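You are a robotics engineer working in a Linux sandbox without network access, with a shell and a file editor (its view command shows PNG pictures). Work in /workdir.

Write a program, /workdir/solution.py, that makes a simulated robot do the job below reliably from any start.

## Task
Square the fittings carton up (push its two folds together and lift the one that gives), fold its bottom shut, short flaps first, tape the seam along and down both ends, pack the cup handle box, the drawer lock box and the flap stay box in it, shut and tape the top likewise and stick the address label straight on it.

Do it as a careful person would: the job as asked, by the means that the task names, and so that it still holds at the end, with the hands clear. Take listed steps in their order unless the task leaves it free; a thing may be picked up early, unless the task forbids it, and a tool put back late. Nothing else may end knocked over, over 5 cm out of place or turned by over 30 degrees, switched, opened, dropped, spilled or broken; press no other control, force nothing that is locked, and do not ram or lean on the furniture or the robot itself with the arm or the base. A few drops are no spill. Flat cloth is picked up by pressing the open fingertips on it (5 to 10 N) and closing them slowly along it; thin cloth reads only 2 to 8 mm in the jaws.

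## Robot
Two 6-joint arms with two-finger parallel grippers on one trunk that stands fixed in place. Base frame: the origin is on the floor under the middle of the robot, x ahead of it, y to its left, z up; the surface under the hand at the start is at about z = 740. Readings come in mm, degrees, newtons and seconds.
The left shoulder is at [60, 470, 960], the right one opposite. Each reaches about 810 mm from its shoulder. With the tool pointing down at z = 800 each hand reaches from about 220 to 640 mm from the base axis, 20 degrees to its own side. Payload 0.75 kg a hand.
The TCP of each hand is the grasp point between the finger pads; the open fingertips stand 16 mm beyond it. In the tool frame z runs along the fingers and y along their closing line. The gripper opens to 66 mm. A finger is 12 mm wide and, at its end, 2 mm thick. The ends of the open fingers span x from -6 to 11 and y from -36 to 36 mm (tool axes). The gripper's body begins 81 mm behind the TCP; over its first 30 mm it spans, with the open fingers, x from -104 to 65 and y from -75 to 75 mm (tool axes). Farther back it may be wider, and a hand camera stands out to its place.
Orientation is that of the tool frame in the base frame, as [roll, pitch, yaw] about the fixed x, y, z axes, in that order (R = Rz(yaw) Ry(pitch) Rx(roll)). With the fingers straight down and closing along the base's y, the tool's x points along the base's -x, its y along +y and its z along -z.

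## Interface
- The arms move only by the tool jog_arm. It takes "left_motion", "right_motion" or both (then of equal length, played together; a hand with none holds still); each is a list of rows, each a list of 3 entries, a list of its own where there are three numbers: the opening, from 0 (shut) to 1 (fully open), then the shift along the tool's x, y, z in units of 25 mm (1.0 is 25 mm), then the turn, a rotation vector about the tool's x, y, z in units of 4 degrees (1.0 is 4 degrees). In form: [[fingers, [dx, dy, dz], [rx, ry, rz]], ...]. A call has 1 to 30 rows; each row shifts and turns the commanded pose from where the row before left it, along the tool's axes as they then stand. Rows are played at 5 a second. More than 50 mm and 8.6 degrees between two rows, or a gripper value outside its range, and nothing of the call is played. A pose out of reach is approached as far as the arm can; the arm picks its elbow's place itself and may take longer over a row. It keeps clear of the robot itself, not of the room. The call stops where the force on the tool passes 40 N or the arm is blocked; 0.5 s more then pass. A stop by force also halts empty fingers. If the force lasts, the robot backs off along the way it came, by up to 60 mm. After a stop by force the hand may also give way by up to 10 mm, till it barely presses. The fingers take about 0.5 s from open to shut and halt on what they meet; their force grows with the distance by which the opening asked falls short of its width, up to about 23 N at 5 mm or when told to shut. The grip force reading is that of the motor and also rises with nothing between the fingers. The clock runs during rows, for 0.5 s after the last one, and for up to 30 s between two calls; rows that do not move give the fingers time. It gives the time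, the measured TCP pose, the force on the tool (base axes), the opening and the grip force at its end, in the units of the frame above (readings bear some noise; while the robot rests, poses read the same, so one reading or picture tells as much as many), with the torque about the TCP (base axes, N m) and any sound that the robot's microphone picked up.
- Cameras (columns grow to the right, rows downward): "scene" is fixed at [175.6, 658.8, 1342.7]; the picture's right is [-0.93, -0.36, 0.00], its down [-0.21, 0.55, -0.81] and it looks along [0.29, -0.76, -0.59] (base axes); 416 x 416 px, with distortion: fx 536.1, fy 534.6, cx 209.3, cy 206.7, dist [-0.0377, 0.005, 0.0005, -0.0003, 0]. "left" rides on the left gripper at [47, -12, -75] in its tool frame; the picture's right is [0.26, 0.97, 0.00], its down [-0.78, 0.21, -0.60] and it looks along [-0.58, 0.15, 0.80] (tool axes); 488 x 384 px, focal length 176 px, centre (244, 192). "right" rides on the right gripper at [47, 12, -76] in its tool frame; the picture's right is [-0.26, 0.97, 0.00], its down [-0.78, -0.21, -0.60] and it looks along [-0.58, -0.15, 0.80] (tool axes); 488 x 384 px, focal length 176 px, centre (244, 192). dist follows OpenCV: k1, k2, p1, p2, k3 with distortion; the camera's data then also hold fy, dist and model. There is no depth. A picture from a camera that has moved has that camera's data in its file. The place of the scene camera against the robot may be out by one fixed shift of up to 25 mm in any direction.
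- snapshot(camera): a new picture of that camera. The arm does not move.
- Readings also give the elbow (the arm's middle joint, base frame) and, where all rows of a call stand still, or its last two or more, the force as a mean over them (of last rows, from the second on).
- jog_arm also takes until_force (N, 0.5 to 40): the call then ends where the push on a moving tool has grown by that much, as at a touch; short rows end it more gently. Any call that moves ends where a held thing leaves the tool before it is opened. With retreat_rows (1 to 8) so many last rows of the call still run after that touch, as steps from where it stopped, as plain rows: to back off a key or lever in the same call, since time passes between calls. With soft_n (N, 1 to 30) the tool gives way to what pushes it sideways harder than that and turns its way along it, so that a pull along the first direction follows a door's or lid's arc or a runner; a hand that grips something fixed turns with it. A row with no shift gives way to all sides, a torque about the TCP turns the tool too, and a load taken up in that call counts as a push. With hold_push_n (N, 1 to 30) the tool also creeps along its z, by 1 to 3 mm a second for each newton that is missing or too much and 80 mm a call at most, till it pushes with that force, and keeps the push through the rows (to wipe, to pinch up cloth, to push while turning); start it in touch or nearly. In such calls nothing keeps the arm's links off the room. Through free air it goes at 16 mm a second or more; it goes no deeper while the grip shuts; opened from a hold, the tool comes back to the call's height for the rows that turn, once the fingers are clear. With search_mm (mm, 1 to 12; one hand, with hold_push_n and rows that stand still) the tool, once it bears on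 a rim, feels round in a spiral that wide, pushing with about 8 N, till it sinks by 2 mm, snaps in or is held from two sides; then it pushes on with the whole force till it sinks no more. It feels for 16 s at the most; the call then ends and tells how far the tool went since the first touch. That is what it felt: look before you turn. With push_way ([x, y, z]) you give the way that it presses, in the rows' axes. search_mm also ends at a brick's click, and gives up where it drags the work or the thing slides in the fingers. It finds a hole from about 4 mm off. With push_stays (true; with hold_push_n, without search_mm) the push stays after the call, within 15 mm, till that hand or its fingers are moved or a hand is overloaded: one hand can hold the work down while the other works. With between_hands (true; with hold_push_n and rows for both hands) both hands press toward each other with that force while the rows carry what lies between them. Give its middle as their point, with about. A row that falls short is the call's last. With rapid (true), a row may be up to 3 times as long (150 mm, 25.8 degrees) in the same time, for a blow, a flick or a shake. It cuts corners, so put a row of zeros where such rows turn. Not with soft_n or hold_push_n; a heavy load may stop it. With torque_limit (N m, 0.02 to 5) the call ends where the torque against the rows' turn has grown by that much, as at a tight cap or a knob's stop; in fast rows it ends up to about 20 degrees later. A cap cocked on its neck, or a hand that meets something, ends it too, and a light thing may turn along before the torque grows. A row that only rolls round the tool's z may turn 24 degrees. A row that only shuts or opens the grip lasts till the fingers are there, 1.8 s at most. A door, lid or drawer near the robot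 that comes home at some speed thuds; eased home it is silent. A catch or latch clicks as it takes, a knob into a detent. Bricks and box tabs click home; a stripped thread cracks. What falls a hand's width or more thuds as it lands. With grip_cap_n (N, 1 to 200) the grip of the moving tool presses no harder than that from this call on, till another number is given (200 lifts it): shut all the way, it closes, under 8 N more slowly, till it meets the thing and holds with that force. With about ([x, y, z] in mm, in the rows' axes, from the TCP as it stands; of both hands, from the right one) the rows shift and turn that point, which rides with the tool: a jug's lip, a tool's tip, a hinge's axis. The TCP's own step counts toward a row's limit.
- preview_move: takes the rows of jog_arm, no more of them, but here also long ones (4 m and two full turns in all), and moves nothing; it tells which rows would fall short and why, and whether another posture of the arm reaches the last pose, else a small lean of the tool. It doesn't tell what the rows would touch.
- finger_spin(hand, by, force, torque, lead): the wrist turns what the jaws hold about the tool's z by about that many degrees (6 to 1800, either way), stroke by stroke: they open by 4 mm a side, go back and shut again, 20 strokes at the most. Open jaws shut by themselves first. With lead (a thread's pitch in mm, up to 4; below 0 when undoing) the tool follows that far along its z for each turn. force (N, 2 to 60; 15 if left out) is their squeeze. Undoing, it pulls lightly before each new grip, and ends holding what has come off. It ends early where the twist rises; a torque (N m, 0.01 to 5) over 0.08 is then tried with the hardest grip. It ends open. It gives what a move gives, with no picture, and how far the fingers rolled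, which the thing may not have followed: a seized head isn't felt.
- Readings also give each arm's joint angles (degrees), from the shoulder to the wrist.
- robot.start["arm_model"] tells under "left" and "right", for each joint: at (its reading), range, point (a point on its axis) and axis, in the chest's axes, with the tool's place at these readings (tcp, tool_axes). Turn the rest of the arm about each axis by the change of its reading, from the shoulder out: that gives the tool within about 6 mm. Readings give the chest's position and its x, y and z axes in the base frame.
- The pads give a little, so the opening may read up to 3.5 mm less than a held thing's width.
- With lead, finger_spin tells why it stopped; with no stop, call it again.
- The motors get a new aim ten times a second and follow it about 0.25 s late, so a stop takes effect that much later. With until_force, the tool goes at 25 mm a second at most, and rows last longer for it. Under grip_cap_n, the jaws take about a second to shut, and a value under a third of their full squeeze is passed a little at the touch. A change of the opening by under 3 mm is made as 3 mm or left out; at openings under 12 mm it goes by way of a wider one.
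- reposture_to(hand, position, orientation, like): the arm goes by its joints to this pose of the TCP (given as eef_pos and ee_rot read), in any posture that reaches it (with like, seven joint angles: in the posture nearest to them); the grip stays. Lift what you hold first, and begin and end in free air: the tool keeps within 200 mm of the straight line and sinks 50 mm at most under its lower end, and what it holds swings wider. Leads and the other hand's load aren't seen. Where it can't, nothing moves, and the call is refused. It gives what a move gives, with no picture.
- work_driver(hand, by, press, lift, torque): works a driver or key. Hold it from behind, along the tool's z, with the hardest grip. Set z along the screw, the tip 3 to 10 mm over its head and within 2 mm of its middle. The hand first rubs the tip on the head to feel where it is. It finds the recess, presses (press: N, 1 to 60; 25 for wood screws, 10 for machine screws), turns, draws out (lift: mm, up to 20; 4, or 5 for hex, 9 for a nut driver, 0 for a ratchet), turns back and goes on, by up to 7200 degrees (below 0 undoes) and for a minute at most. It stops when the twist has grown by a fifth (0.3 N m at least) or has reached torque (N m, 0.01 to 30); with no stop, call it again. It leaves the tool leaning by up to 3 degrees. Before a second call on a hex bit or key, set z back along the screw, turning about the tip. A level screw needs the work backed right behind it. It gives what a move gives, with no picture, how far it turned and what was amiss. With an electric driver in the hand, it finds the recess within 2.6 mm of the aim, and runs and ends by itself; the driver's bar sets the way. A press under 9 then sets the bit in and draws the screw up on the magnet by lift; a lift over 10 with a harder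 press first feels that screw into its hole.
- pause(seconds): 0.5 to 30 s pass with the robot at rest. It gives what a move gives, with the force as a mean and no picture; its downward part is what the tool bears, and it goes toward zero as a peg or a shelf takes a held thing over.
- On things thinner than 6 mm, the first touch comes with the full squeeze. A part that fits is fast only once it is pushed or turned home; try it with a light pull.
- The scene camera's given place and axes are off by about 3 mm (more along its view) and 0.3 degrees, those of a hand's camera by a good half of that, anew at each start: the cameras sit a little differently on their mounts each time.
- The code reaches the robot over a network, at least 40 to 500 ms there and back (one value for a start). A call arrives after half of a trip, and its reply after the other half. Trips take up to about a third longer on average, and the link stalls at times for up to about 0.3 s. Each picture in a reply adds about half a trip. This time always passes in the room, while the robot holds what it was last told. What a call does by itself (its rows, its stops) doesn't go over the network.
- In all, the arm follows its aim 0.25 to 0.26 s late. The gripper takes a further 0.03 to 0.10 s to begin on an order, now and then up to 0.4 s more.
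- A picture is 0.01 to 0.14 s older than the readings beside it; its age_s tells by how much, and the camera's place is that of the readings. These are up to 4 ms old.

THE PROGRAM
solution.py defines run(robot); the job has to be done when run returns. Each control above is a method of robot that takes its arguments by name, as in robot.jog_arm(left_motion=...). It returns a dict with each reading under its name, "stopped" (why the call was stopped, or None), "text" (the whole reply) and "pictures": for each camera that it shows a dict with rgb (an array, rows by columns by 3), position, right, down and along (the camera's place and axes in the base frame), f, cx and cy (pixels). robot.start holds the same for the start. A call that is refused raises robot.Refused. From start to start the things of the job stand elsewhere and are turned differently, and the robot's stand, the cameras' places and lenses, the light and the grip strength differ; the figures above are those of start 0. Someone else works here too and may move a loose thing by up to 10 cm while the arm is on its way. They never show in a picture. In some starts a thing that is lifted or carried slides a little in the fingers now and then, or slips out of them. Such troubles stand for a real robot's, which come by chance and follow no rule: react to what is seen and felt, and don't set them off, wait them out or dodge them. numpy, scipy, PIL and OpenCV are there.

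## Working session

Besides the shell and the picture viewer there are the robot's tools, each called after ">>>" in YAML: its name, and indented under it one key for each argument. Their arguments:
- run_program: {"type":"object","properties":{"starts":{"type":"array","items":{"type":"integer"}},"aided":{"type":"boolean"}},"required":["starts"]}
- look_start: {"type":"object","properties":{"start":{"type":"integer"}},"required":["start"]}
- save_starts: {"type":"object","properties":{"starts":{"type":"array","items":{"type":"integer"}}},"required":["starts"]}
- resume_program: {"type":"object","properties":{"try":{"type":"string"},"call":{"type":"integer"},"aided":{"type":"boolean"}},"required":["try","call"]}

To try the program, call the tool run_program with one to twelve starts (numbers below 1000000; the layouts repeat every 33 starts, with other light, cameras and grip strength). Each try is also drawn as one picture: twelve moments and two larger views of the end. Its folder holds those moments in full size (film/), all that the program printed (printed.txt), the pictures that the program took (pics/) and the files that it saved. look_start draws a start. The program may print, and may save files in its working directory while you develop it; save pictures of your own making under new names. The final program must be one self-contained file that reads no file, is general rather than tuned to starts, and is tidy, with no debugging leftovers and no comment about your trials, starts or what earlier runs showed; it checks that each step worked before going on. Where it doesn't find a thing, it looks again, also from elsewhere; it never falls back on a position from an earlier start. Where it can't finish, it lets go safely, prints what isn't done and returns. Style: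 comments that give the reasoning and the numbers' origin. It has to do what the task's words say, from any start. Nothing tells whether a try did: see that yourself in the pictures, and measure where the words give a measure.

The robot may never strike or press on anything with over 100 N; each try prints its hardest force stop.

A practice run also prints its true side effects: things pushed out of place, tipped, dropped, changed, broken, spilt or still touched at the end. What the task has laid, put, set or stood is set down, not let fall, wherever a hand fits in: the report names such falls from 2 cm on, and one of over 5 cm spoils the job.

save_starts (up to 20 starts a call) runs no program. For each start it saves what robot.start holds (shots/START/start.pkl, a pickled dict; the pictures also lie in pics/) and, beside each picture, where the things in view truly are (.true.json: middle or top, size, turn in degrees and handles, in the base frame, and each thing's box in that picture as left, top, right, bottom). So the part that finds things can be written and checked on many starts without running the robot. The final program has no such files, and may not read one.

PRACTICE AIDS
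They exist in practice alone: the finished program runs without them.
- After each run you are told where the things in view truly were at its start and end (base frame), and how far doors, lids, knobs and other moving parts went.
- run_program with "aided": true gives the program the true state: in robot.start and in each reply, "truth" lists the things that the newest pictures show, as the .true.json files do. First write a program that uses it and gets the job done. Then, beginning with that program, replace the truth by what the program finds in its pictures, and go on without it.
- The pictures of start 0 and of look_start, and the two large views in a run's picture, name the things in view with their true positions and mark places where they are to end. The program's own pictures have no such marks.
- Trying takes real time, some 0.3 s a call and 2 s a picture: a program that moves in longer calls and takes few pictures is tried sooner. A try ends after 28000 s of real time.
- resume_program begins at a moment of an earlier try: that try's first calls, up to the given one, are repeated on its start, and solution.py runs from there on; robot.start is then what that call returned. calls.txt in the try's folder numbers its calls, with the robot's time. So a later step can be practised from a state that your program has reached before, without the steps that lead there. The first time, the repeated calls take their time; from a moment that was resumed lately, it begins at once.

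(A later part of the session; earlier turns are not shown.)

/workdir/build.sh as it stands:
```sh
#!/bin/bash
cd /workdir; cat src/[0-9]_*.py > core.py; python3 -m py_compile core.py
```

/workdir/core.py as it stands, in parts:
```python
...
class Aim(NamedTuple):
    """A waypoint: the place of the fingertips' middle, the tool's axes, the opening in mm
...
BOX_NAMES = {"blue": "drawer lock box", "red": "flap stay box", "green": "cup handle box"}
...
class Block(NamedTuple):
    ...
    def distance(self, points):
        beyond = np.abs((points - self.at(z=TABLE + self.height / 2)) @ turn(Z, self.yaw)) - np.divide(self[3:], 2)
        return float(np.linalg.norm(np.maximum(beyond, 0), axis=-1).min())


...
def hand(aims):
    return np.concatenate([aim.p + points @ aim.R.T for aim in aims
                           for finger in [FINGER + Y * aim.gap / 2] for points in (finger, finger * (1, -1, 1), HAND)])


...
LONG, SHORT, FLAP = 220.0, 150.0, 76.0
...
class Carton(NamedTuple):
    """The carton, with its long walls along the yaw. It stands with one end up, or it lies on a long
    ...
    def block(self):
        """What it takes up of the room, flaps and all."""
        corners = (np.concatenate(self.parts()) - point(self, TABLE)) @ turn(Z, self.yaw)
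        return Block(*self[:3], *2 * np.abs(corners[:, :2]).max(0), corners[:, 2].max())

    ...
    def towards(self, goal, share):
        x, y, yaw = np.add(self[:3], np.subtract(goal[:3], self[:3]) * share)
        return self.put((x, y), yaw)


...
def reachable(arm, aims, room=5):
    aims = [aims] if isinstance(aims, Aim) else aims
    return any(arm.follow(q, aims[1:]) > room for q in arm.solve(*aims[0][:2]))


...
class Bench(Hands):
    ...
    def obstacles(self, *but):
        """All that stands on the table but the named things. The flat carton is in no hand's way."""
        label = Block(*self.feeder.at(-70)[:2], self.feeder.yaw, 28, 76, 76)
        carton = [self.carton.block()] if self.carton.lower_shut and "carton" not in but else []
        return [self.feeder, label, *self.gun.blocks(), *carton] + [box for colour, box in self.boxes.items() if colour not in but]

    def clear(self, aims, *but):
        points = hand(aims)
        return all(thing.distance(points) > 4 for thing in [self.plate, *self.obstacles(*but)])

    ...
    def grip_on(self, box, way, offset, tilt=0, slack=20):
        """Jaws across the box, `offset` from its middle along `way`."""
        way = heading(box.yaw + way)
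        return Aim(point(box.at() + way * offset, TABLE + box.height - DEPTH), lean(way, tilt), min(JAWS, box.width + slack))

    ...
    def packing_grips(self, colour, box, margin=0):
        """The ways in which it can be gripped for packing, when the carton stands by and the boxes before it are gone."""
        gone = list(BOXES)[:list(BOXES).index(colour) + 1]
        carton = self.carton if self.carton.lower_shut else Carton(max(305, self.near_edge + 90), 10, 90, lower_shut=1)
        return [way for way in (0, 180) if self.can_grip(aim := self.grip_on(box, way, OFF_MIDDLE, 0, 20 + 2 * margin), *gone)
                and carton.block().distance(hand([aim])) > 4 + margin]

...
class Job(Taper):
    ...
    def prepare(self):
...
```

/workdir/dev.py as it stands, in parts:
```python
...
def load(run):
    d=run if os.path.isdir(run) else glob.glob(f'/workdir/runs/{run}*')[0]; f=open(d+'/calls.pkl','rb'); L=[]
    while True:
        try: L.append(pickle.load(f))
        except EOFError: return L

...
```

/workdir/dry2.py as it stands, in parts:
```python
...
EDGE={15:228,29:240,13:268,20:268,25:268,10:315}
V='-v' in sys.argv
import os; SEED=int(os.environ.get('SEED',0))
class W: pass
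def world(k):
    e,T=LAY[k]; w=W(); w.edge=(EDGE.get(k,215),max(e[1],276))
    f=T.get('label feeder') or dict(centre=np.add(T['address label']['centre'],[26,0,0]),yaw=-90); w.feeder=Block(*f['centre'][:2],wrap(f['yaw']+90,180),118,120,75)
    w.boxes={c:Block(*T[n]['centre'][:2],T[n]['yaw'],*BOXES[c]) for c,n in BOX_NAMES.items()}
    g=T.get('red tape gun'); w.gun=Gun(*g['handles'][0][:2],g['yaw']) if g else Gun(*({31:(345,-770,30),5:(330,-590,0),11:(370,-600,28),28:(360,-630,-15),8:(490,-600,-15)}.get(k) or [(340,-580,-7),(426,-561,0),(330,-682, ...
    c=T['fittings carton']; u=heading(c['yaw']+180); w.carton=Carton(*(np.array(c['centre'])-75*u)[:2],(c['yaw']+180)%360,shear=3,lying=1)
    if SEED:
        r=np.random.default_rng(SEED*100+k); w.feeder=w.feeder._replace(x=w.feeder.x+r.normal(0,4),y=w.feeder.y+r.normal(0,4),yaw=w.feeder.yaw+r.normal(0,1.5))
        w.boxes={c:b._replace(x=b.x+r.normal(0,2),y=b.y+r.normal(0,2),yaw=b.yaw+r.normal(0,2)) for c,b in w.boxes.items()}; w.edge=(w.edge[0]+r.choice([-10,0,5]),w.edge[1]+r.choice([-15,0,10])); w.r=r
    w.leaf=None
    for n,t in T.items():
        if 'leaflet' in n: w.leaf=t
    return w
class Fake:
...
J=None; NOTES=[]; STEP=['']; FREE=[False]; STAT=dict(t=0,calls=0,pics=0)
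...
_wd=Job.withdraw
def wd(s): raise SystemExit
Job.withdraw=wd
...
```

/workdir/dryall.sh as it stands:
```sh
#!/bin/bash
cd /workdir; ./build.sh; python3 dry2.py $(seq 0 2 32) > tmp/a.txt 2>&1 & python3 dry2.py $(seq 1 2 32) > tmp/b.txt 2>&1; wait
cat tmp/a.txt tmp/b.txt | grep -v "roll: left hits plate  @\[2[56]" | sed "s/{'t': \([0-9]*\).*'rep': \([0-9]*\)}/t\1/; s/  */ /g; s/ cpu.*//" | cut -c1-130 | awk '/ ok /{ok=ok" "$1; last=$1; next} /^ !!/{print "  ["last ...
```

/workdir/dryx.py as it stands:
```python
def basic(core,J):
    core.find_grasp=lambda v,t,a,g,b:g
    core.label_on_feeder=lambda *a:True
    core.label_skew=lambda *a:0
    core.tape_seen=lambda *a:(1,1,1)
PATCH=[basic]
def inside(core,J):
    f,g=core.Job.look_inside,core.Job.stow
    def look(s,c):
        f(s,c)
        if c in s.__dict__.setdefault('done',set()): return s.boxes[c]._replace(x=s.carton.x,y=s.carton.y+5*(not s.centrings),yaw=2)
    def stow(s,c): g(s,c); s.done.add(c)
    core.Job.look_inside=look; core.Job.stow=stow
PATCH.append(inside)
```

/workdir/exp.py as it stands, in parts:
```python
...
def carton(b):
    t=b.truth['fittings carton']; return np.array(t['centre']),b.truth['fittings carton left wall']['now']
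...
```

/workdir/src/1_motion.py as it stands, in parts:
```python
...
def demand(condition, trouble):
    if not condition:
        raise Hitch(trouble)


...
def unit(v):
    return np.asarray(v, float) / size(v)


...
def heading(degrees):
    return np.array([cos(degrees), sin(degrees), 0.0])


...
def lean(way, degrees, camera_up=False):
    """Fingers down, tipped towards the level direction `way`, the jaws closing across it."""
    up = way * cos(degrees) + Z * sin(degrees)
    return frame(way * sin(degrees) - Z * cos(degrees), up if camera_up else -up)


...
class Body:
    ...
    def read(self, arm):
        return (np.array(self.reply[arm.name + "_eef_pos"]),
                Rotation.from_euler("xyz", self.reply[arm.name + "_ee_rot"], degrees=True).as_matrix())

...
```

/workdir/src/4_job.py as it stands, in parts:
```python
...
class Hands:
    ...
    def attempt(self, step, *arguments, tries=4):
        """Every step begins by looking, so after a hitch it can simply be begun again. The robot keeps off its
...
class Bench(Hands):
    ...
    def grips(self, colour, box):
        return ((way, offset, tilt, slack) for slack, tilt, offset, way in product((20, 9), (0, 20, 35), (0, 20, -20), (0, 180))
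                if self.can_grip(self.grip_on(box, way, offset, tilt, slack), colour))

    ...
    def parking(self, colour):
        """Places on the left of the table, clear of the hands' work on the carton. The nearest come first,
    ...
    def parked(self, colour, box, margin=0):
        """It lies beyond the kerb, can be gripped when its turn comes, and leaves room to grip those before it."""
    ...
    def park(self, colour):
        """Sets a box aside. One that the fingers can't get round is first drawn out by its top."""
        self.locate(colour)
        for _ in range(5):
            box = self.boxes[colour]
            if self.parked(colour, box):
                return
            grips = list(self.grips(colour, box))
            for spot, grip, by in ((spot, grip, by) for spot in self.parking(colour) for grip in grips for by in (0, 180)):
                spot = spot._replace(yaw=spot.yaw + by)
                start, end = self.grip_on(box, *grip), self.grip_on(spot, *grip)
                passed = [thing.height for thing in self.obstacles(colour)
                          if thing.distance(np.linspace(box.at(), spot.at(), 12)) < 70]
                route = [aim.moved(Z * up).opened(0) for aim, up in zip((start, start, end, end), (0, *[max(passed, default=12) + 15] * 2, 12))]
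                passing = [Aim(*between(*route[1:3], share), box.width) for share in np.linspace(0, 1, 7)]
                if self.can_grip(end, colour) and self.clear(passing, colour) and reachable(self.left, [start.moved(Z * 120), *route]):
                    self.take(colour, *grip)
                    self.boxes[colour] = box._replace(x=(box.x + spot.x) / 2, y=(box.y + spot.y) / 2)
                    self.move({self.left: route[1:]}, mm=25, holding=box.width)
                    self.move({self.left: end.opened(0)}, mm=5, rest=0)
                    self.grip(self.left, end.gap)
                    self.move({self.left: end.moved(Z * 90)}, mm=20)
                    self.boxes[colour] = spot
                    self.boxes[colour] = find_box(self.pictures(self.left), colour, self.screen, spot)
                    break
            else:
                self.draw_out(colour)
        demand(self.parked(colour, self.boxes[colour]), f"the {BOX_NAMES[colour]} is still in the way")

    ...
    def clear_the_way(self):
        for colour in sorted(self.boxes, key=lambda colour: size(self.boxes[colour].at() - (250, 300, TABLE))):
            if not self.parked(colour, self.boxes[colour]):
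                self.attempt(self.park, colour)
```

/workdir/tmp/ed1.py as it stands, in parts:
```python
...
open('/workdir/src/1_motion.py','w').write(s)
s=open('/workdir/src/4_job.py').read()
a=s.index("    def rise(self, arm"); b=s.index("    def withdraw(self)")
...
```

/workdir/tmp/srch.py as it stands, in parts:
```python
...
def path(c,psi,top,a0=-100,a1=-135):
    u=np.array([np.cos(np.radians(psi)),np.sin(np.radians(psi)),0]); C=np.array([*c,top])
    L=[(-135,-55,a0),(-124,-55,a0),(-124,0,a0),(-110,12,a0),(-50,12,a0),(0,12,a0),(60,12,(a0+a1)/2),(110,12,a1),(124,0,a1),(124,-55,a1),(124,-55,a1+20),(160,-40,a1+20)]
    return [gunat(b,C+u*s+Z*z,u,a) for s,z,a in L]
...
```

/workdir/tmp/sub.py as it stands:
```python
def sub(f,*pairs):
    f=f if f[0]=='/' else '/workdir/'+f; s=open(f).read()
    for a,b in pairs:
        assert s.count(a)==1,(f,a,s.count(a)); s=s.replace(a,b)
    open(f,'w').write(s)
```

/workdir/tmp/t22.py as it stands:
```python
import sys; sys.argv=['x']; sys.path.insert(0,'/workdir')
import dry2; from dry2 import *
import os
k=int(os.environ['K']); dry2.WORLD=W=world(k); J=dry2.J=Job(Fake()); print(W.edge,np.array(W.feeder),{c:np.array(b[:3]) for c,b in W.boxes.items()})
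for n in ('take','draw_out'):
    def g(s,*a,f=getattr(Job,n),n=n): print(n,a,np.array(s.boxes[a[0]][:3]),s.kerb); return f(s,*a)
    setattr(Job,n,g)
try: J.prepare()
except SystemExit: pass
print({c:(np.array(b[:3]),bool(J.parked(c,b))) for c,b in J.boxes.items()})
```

```bash
cd /workdir && cat >> tmp/t22.py <<'EOF'
colour=os.environ['C']; s=J; s.kerb=120
def why(box,margin=6):
    rim, before = box.rim(), [s.boxes[other] for other in list(s.boxes)[:list(s.boxes).index(colour)]]
    return ''.join(c for c,ok in zip('klnofpb',(rim[:, 1].min() > s.kerb + margin , box.y < s.left_edge - 25 - margin , box.x > s.near_edge + 25 + margin,
                all(thing.distance(rim) > 15 + 2 * margin for thing in s.obstacles(colour)[2:]), all(thing.distance(rim) > 15 + 2 * margin for thing in s.obstacles(colour)[:2]),
                s.packing_grips(colour, box, margin),
                all(box.distance(hand([s.grip_on(other, way, OFF_MIDDLE)])) > 4 + margin for other in before if other.y > s.kerb for way in (0, 180)))) if not ok) or 'OK'
for yaw in (90,0):
  for y in range(155,260,15): print(yaw,y,' '.join(f"{why(s.boxes[colour]._replace(x=x,y=y,yaw=yaw)):5s}" for x in range(410,520,15)))
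EOF
K=19 C=red python3 tmp/t22.py | tail -14; python3 - <<'EOF'
import pickle
L=pickle.load(open('/workdir/tmp/lay2.pkl','rb'))
print({k:tuple(int(x) for x in v[0]) for k,v in (L.items() if isinstance(L,dict) else enumerate(L))})
EOF
grep -H find_table runs/0[89]*_start{19,52,85,118,151}/log.txt 2>/dev/null
```

```text
90 155 kop   kop   kfp   kfp   kfp   kfp   kfp   kfp  
90 170 kop   kop   kfp   kfp   kfp   kfp   kfp   kfp  
90 185 op    op    fp    fp    fp    fp    fp    fp   
90 200 op    op    fp    fp    fp    fp    fp    fp   
90 215 op    op    fp    fp    fp    fp    fp    fp   
90 230 op    op    f     fp    fp    fp    fp    fp   
90 245 lop   lop   lf    lfp   lfp   lfp   lfp   lfp  
0 155 ofp   ofp   ofp   fp    fp    fp    fp    fp   
0 170 ofp   of    of    f     f     fp    fp    fp   
0 185 ofp   of    of    f     fp    fp    fp    fp   
0 200 ofp   of    of    f     fp    fp    fp    fp   
0 215 of    of    of    f     fp    fp    fp    fp   
0 230 of    of    of    f     fp    fp    fp    fp   
0 245 lo    lof   lof   lf    lfp   lfp   lfp   lfp  
{0: (216, 370, 0), 1: (220, 387, 0), 2: (179, 415, 0), 3: (207, 375, 1), 4: (242, 398, -4), 5: (185, 378, 3), 6: (221, 526, 0), 7: (173, 360, 6), 8: (220, 475, 0), 9: (218, 347, 0), 10: (322, 382, 0), 11: (188, 470, 1), 12: (218, 422, 0), 13: (267, 479, 0), 14: (222, 370, 0), 15: (230, 276, -4), 16: (214, 374, 0), 17: (201, 371, 0), 18: (217, 311, -2), 19: (245, 152, -6), 20: (266, 421, 0), 21: (203, 320, 1), 22: (221, 421, 0), 23: (203, 320, 0), 24: (178, 438, 0), 25: (268, 524, 0), 26: (206, 418, 0), 27: (180, 392, 0), 28: (209, 372, 0), 29: (292, 385, -5), 30: (178, 420, 0), 31: (205, 290, 1), 32: (218, 471, 0)}
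runs/088_start151/log.txt:   find_table [215. 365.] 
```

```bash
cd /workdir && python3 - <<'EOF'
import glob,re,collections,pickle
E=collections.defaultdict(list)
for f in sorted(glob.glob('runs/*/log.txt')):
    n,s=re.search(r'(\d+)_start(\d+)',f).groups()
    m=re.search(r'find_table \[ *([\d.]+) +([\d.]+)',open(f).read())
    if m and int(n)>=81: E[int(s)%33].append((int(float(m[1])),int(float(m[2]))))
print(dict(sorted(E.items()))); pickle.dump(dict(E),open('tmp/edges.pkl','wb'))
import sys; sys.path.insert(0,'tmp')
from sub import sub
sub('dry2.py',("w.edge=(EDGE.get(k,215),max(e[1],276))","w.edge=REAL[k][-1] if k in REAL else (EDGE.get(k,215),max(e[1],276))"),("V='-v' in sys.argv\n","V='-v' in sys.argv\nREAL=pickle.load(open('/workdir/tmp/edges.pkl','rb'))\n"))
sub('src/4_job.py',("""            grips = list(self.grips(colour, box))
            for spot, grip, by in ((spot, grip, by) for spot in self.parking(colour) for grip in grips for by in (0, 180)):
""","""            spots = self.parking(colour)
            demand(spots, f"there is no room for the {BOX_NAMES[colour]}")
            for spot, grip, by in product(spots, self.grips(colour, box), (0, 180)):
"""),
("""            if not self.parked(colour, self.boxes[colour]):
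                self.attempt(self.park, colour)
""","""            if not self.parked(colour, self.boxes[colour]):
                with suppress(Hitch):   # then the work on the carton has to go round it
                    self.attempt(self.park, colour)
"""))
EOF
./build.sh; SEED=1 ./dryall.sh | grep -v "right hits gun"
```

```text
{0: [(215, 370)], 1: [(215, 550), (215, 470)], 2: [(205, 420), (205, 420)], 3: [(220, 365), (220, 370)], 4: [(220, 420), (220, 420)], 5: [(190, 365), (200, 360)], 6: [(220, 520)], 7: [(210, 370)], 8: [(220, 465)], 9: [(220, 370), (220, 370)], 10: [(320, 595), (320, 595)], 11: [(215, 470)], 12: [(215, 415)], 13: [(270, 465)], 14: [(220, 370)], 15: [(220, 265)], 16: [(215, 365)], 17: [(215, 375)], 18: [(215, 365)], 19: [(215, 365)], 20: [(270, 415)], 21: [(215, 315)], 22: [(210, 415)], 23: [(210, 310), (210, 310)], 24: [(210, 470)], 25: [(265, 595)], 26: [(210, 430)], 27: [(210, 420)], 28: [(205, 365)], 29: [(265, 415)], 31: [(215, 320)], 32: [(215, 470)]}
  [2] !! label: left room @0 q[ 41. -10. 136. 42. -8. -128.] [404. 199. 980.]
  [24] !! square: left hits plate free @[ 244. -137. 858.]
  [5] !! pack: left room @0 q[ 65. 45. 26. -5. 106. 64.] [ 304. -20. 1010.]
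  [7] !! label: left room @0 q[ 47. 43. 26. -11. 101. 44.] [ 473. 83. 1040.]
  [13] !! pack: left room @1 q[ 57. 48. 27. -4. 103. 56.] [376. 4. 980.]
ok: 0 2 4 6 8 10 12 14 16 18 20 22 24 26 28 30 32 1 3 5 7 9 11 13 15 17 19 21 23 25 27 29 31
```

```bash
cd /workdir && cat >> dryx.py <<'EOF'
def shoves(core,J):
    import os,sys,numpy as np
    mode=os.environ.get('SHOVE','')
    if not mode: return
    def W(): return sys.modules['__main__'].WORLD
    def shoved(s,blk,but,margin):
        r=W().r
        for _ in range(50):
            d=core.heading(r.uniform(0,360))*r.uniform(40,100); b=blk._replace(x=blk.x+d[0],y=blk.y+d[1],yaw=blk.yaw+r.normal(0,5))
            rim=(b.block() if isinstance(b,core.Carton) else b).rim()
            if b.x>s.near_edge+margin and b.y<s.left_edge-margin and rim[:,0].max()<560 and all(t.distance(rim)>3 for t in s.obstacles(but)):
                sys.modules['__main__'].LAST[:]=[but,np.round(b[:3]),np.round(s.carton[:3]),np.round(s.feeder[:3])]; return b
        return blk
    loc,see=core.Job.locate,core.Job.see
    def locate(s,c):
        if 'b' in mode and s.carton.lower_shut and c not in s.__dict__.setdefault('sh',set()): s.sh.add(c); s.boxes[c]=shoved(s,s.boxes[c],c,25)
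        loc(s,c)
    def look(s,*a,**k):
        if 'c' in mode and s.guesses and W().r.random()<0.15: s.guesses=(shoved(s,s.guesses[0],'carton',60),)
        return see(s,*a,**k)
    core.Job.locate=locate; core.Job.see=look
PATCH.append(shoves)
EOF
python3 - <<'EOF'
import sys; sys.path.insert(0,'/workdir/tmp')
from sub import sub
sub('/workdir/dry2.py',("def wd(s): raise SystemExit","LAST=[]\ndef wd(s): print('   last shove',*LAST); raise SystemExit"))
EOF
SEED=2 SHOVE=b timeout 570 ./dryall.sh | grep -v "right hits gun\|room @"
```

```text
  [24] !! square: left hits plate free @[ 244. -137. 858.]
ok: 0 2 4 6 8 10 12 14 16 18 20 22 24 26 28 30 32 1 3 5 7 9 11 13 15 17 19 21 23 25 27 29 31
```

```bash
cd /workdir && (SEED=3 SHOVE=bc ./dryall.sh > tmp/o.txt 2>&1; grep -v "right hits gun\|room @" tmp/o.txt)
```

```text
tape: the carton's corners are out of reach
 last shove carton [ 298. -127. 147.] [ 363. -132. 140.] [580. 86. -0.]
0 FAILED t834
  [2] !! square: left hits carton free @[320. -4. 895.]
  [6] !! square: left hits carton free @[342. -6. 901.]
  [8] !! roll: right hits carton free @[ 337. -216. 996.]
roll: the carton's corners are out of reach
 last shove carton [284. -98. 94.] [ 359. -152. 110.] [664. 78. -22.]
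12 FAILED t446
  [18] !! roll: right hits carton free @[ 335. -215. 996.]
  [18] !! pack: right hits plate @[206. 15. 888.]
  [24] !! square: left hits plate free @[ 244. -137. 858.]
  [28] !! pack: right hits plate @[ 201. -101. 888.]
  [32] !! fold_long_flaps: right hits plate @[ 206. -106. 888.]
  [5] !! roll: left hits feeder @[ 369. -107. 869.]
  [5] !! roll: left hits label @[ 368. -112. 842.]
  [5] !! pack: right hits plate @[197. -66. 888.]
  [7] !! pack: right hits plate @[201. -82. 888.]
roll: the carton's corners are out of reach
 last shove carton [ 291. -185. 148.] [ 355. -132. 140.] [588. 131. 14.]
9 FAILED t468
label: the carton's corners are out of reach
 last shove carton [ 281. -155. 140.] [ 363. -132. 140.] [571. 204. 4.]
11 FAILED t1090
tape: the carton's corners are out of reach
 last shove carton [ 339. -178. 153.] [ 363. -132. 140.] [487. 77. 15.]
17 FAILED t804
  [19] !! square: left hits carton free @[326. 2. 901.]
  [19] !! roll: left hits plate @[291. 25. 896.]
  [19] !! pack: right hits plate @[201. -43. 888.]
ok: 2 4 6 8 10 14 16 18 20 22 24 26 28 30 32 1 3 5 7 13 15 19 21 23 25 27 29 31
```

```bash
cd /workdir && cat > tmp/t23.py <<'EOF'
import sys; sys.argv=['x']; sys.path.insert(0,'/workdir')
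import dry2; from dry2 import *
def why(s,c,goal):
    o=[]
    for d in (1,-1):
        for arm in s.arms:
            r=[]
            for tilt in (10,25,40,55):
              for up in (False,True):
                def corner(share,out=0,z=0):
                    there=c.towards(goal,share); reach=(there.u*LONG+d*SHORT*heading(there.yaw-there.shear))*arm.side/2
                    return Aim(there.middle+reach+unit(reach)*(out-11)+Z*(z-10),lean(-unit(reach),tilt,up),30)
                a=[corner(0,22,130),corner(0,22),corner(0)]
                r.append('Q' if not reachable(arm,a,4) else 'p' if s.plate.distance(hand(a))<=4 else 'o' if not s.clear(a,'carton') else '+')
            o.append(''.join(r))
    return ' '.join(o)
for k,low,pose in ((0,1,(298,-127,147)),(12,0,(284,-98,94)),(9,0,(291,-185,148)),(11,1,(281,-155,140)),(17,1,(339,-178,153))):
    dry2.WORLD=W=world(k); J=dry2.J=Job(Fake()); J.prepare()
    if low: J.boxes={}
    c=Carton(*pose,90,88,90,90,0,low); print(k,why(J,c,c))
EOF
python3 tmp/t23.py
```

```text
0 pQpQQQQQ ++++++++ QQQQQQQQ ++QQQQQQ
12 ++++++++ pQpQQQQQ pppppppp ++++++++
9 +QpQppQQ ++++++++ QQQQQQQQ ++++QQQQ
11 pQpQQQQQ ++++++++ QQQQQQQQ ++++++QQ
17 pQppQQQQ ++++++++ QQQQQQQQ ++QQQQQQ
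```

```bash
cd /workdir; ls; wc -l src/*
```

```text
__pycache__
build.sh
core.py
dev.py
dry.py
dry2.py
dryall.sh
dryx.py
exp.py
fresh.py
last.sh
lg.sh
lib.py
log.txt
lz.sh
mont.py
pics
rs.sh
runs
shots
sl.sh
sm.sh
solution.py
src
start0
tl.sh
tmp
vis.py
    11 src/0_head.py
   388 src/1_motion.py
   209 src/2_sight.py
   309 src/3_things.py
   287 src/4_job.py
   346 src/5_carton.py
   238 src/6_tape.py
   247 src/7_run.py
  2035 total
```

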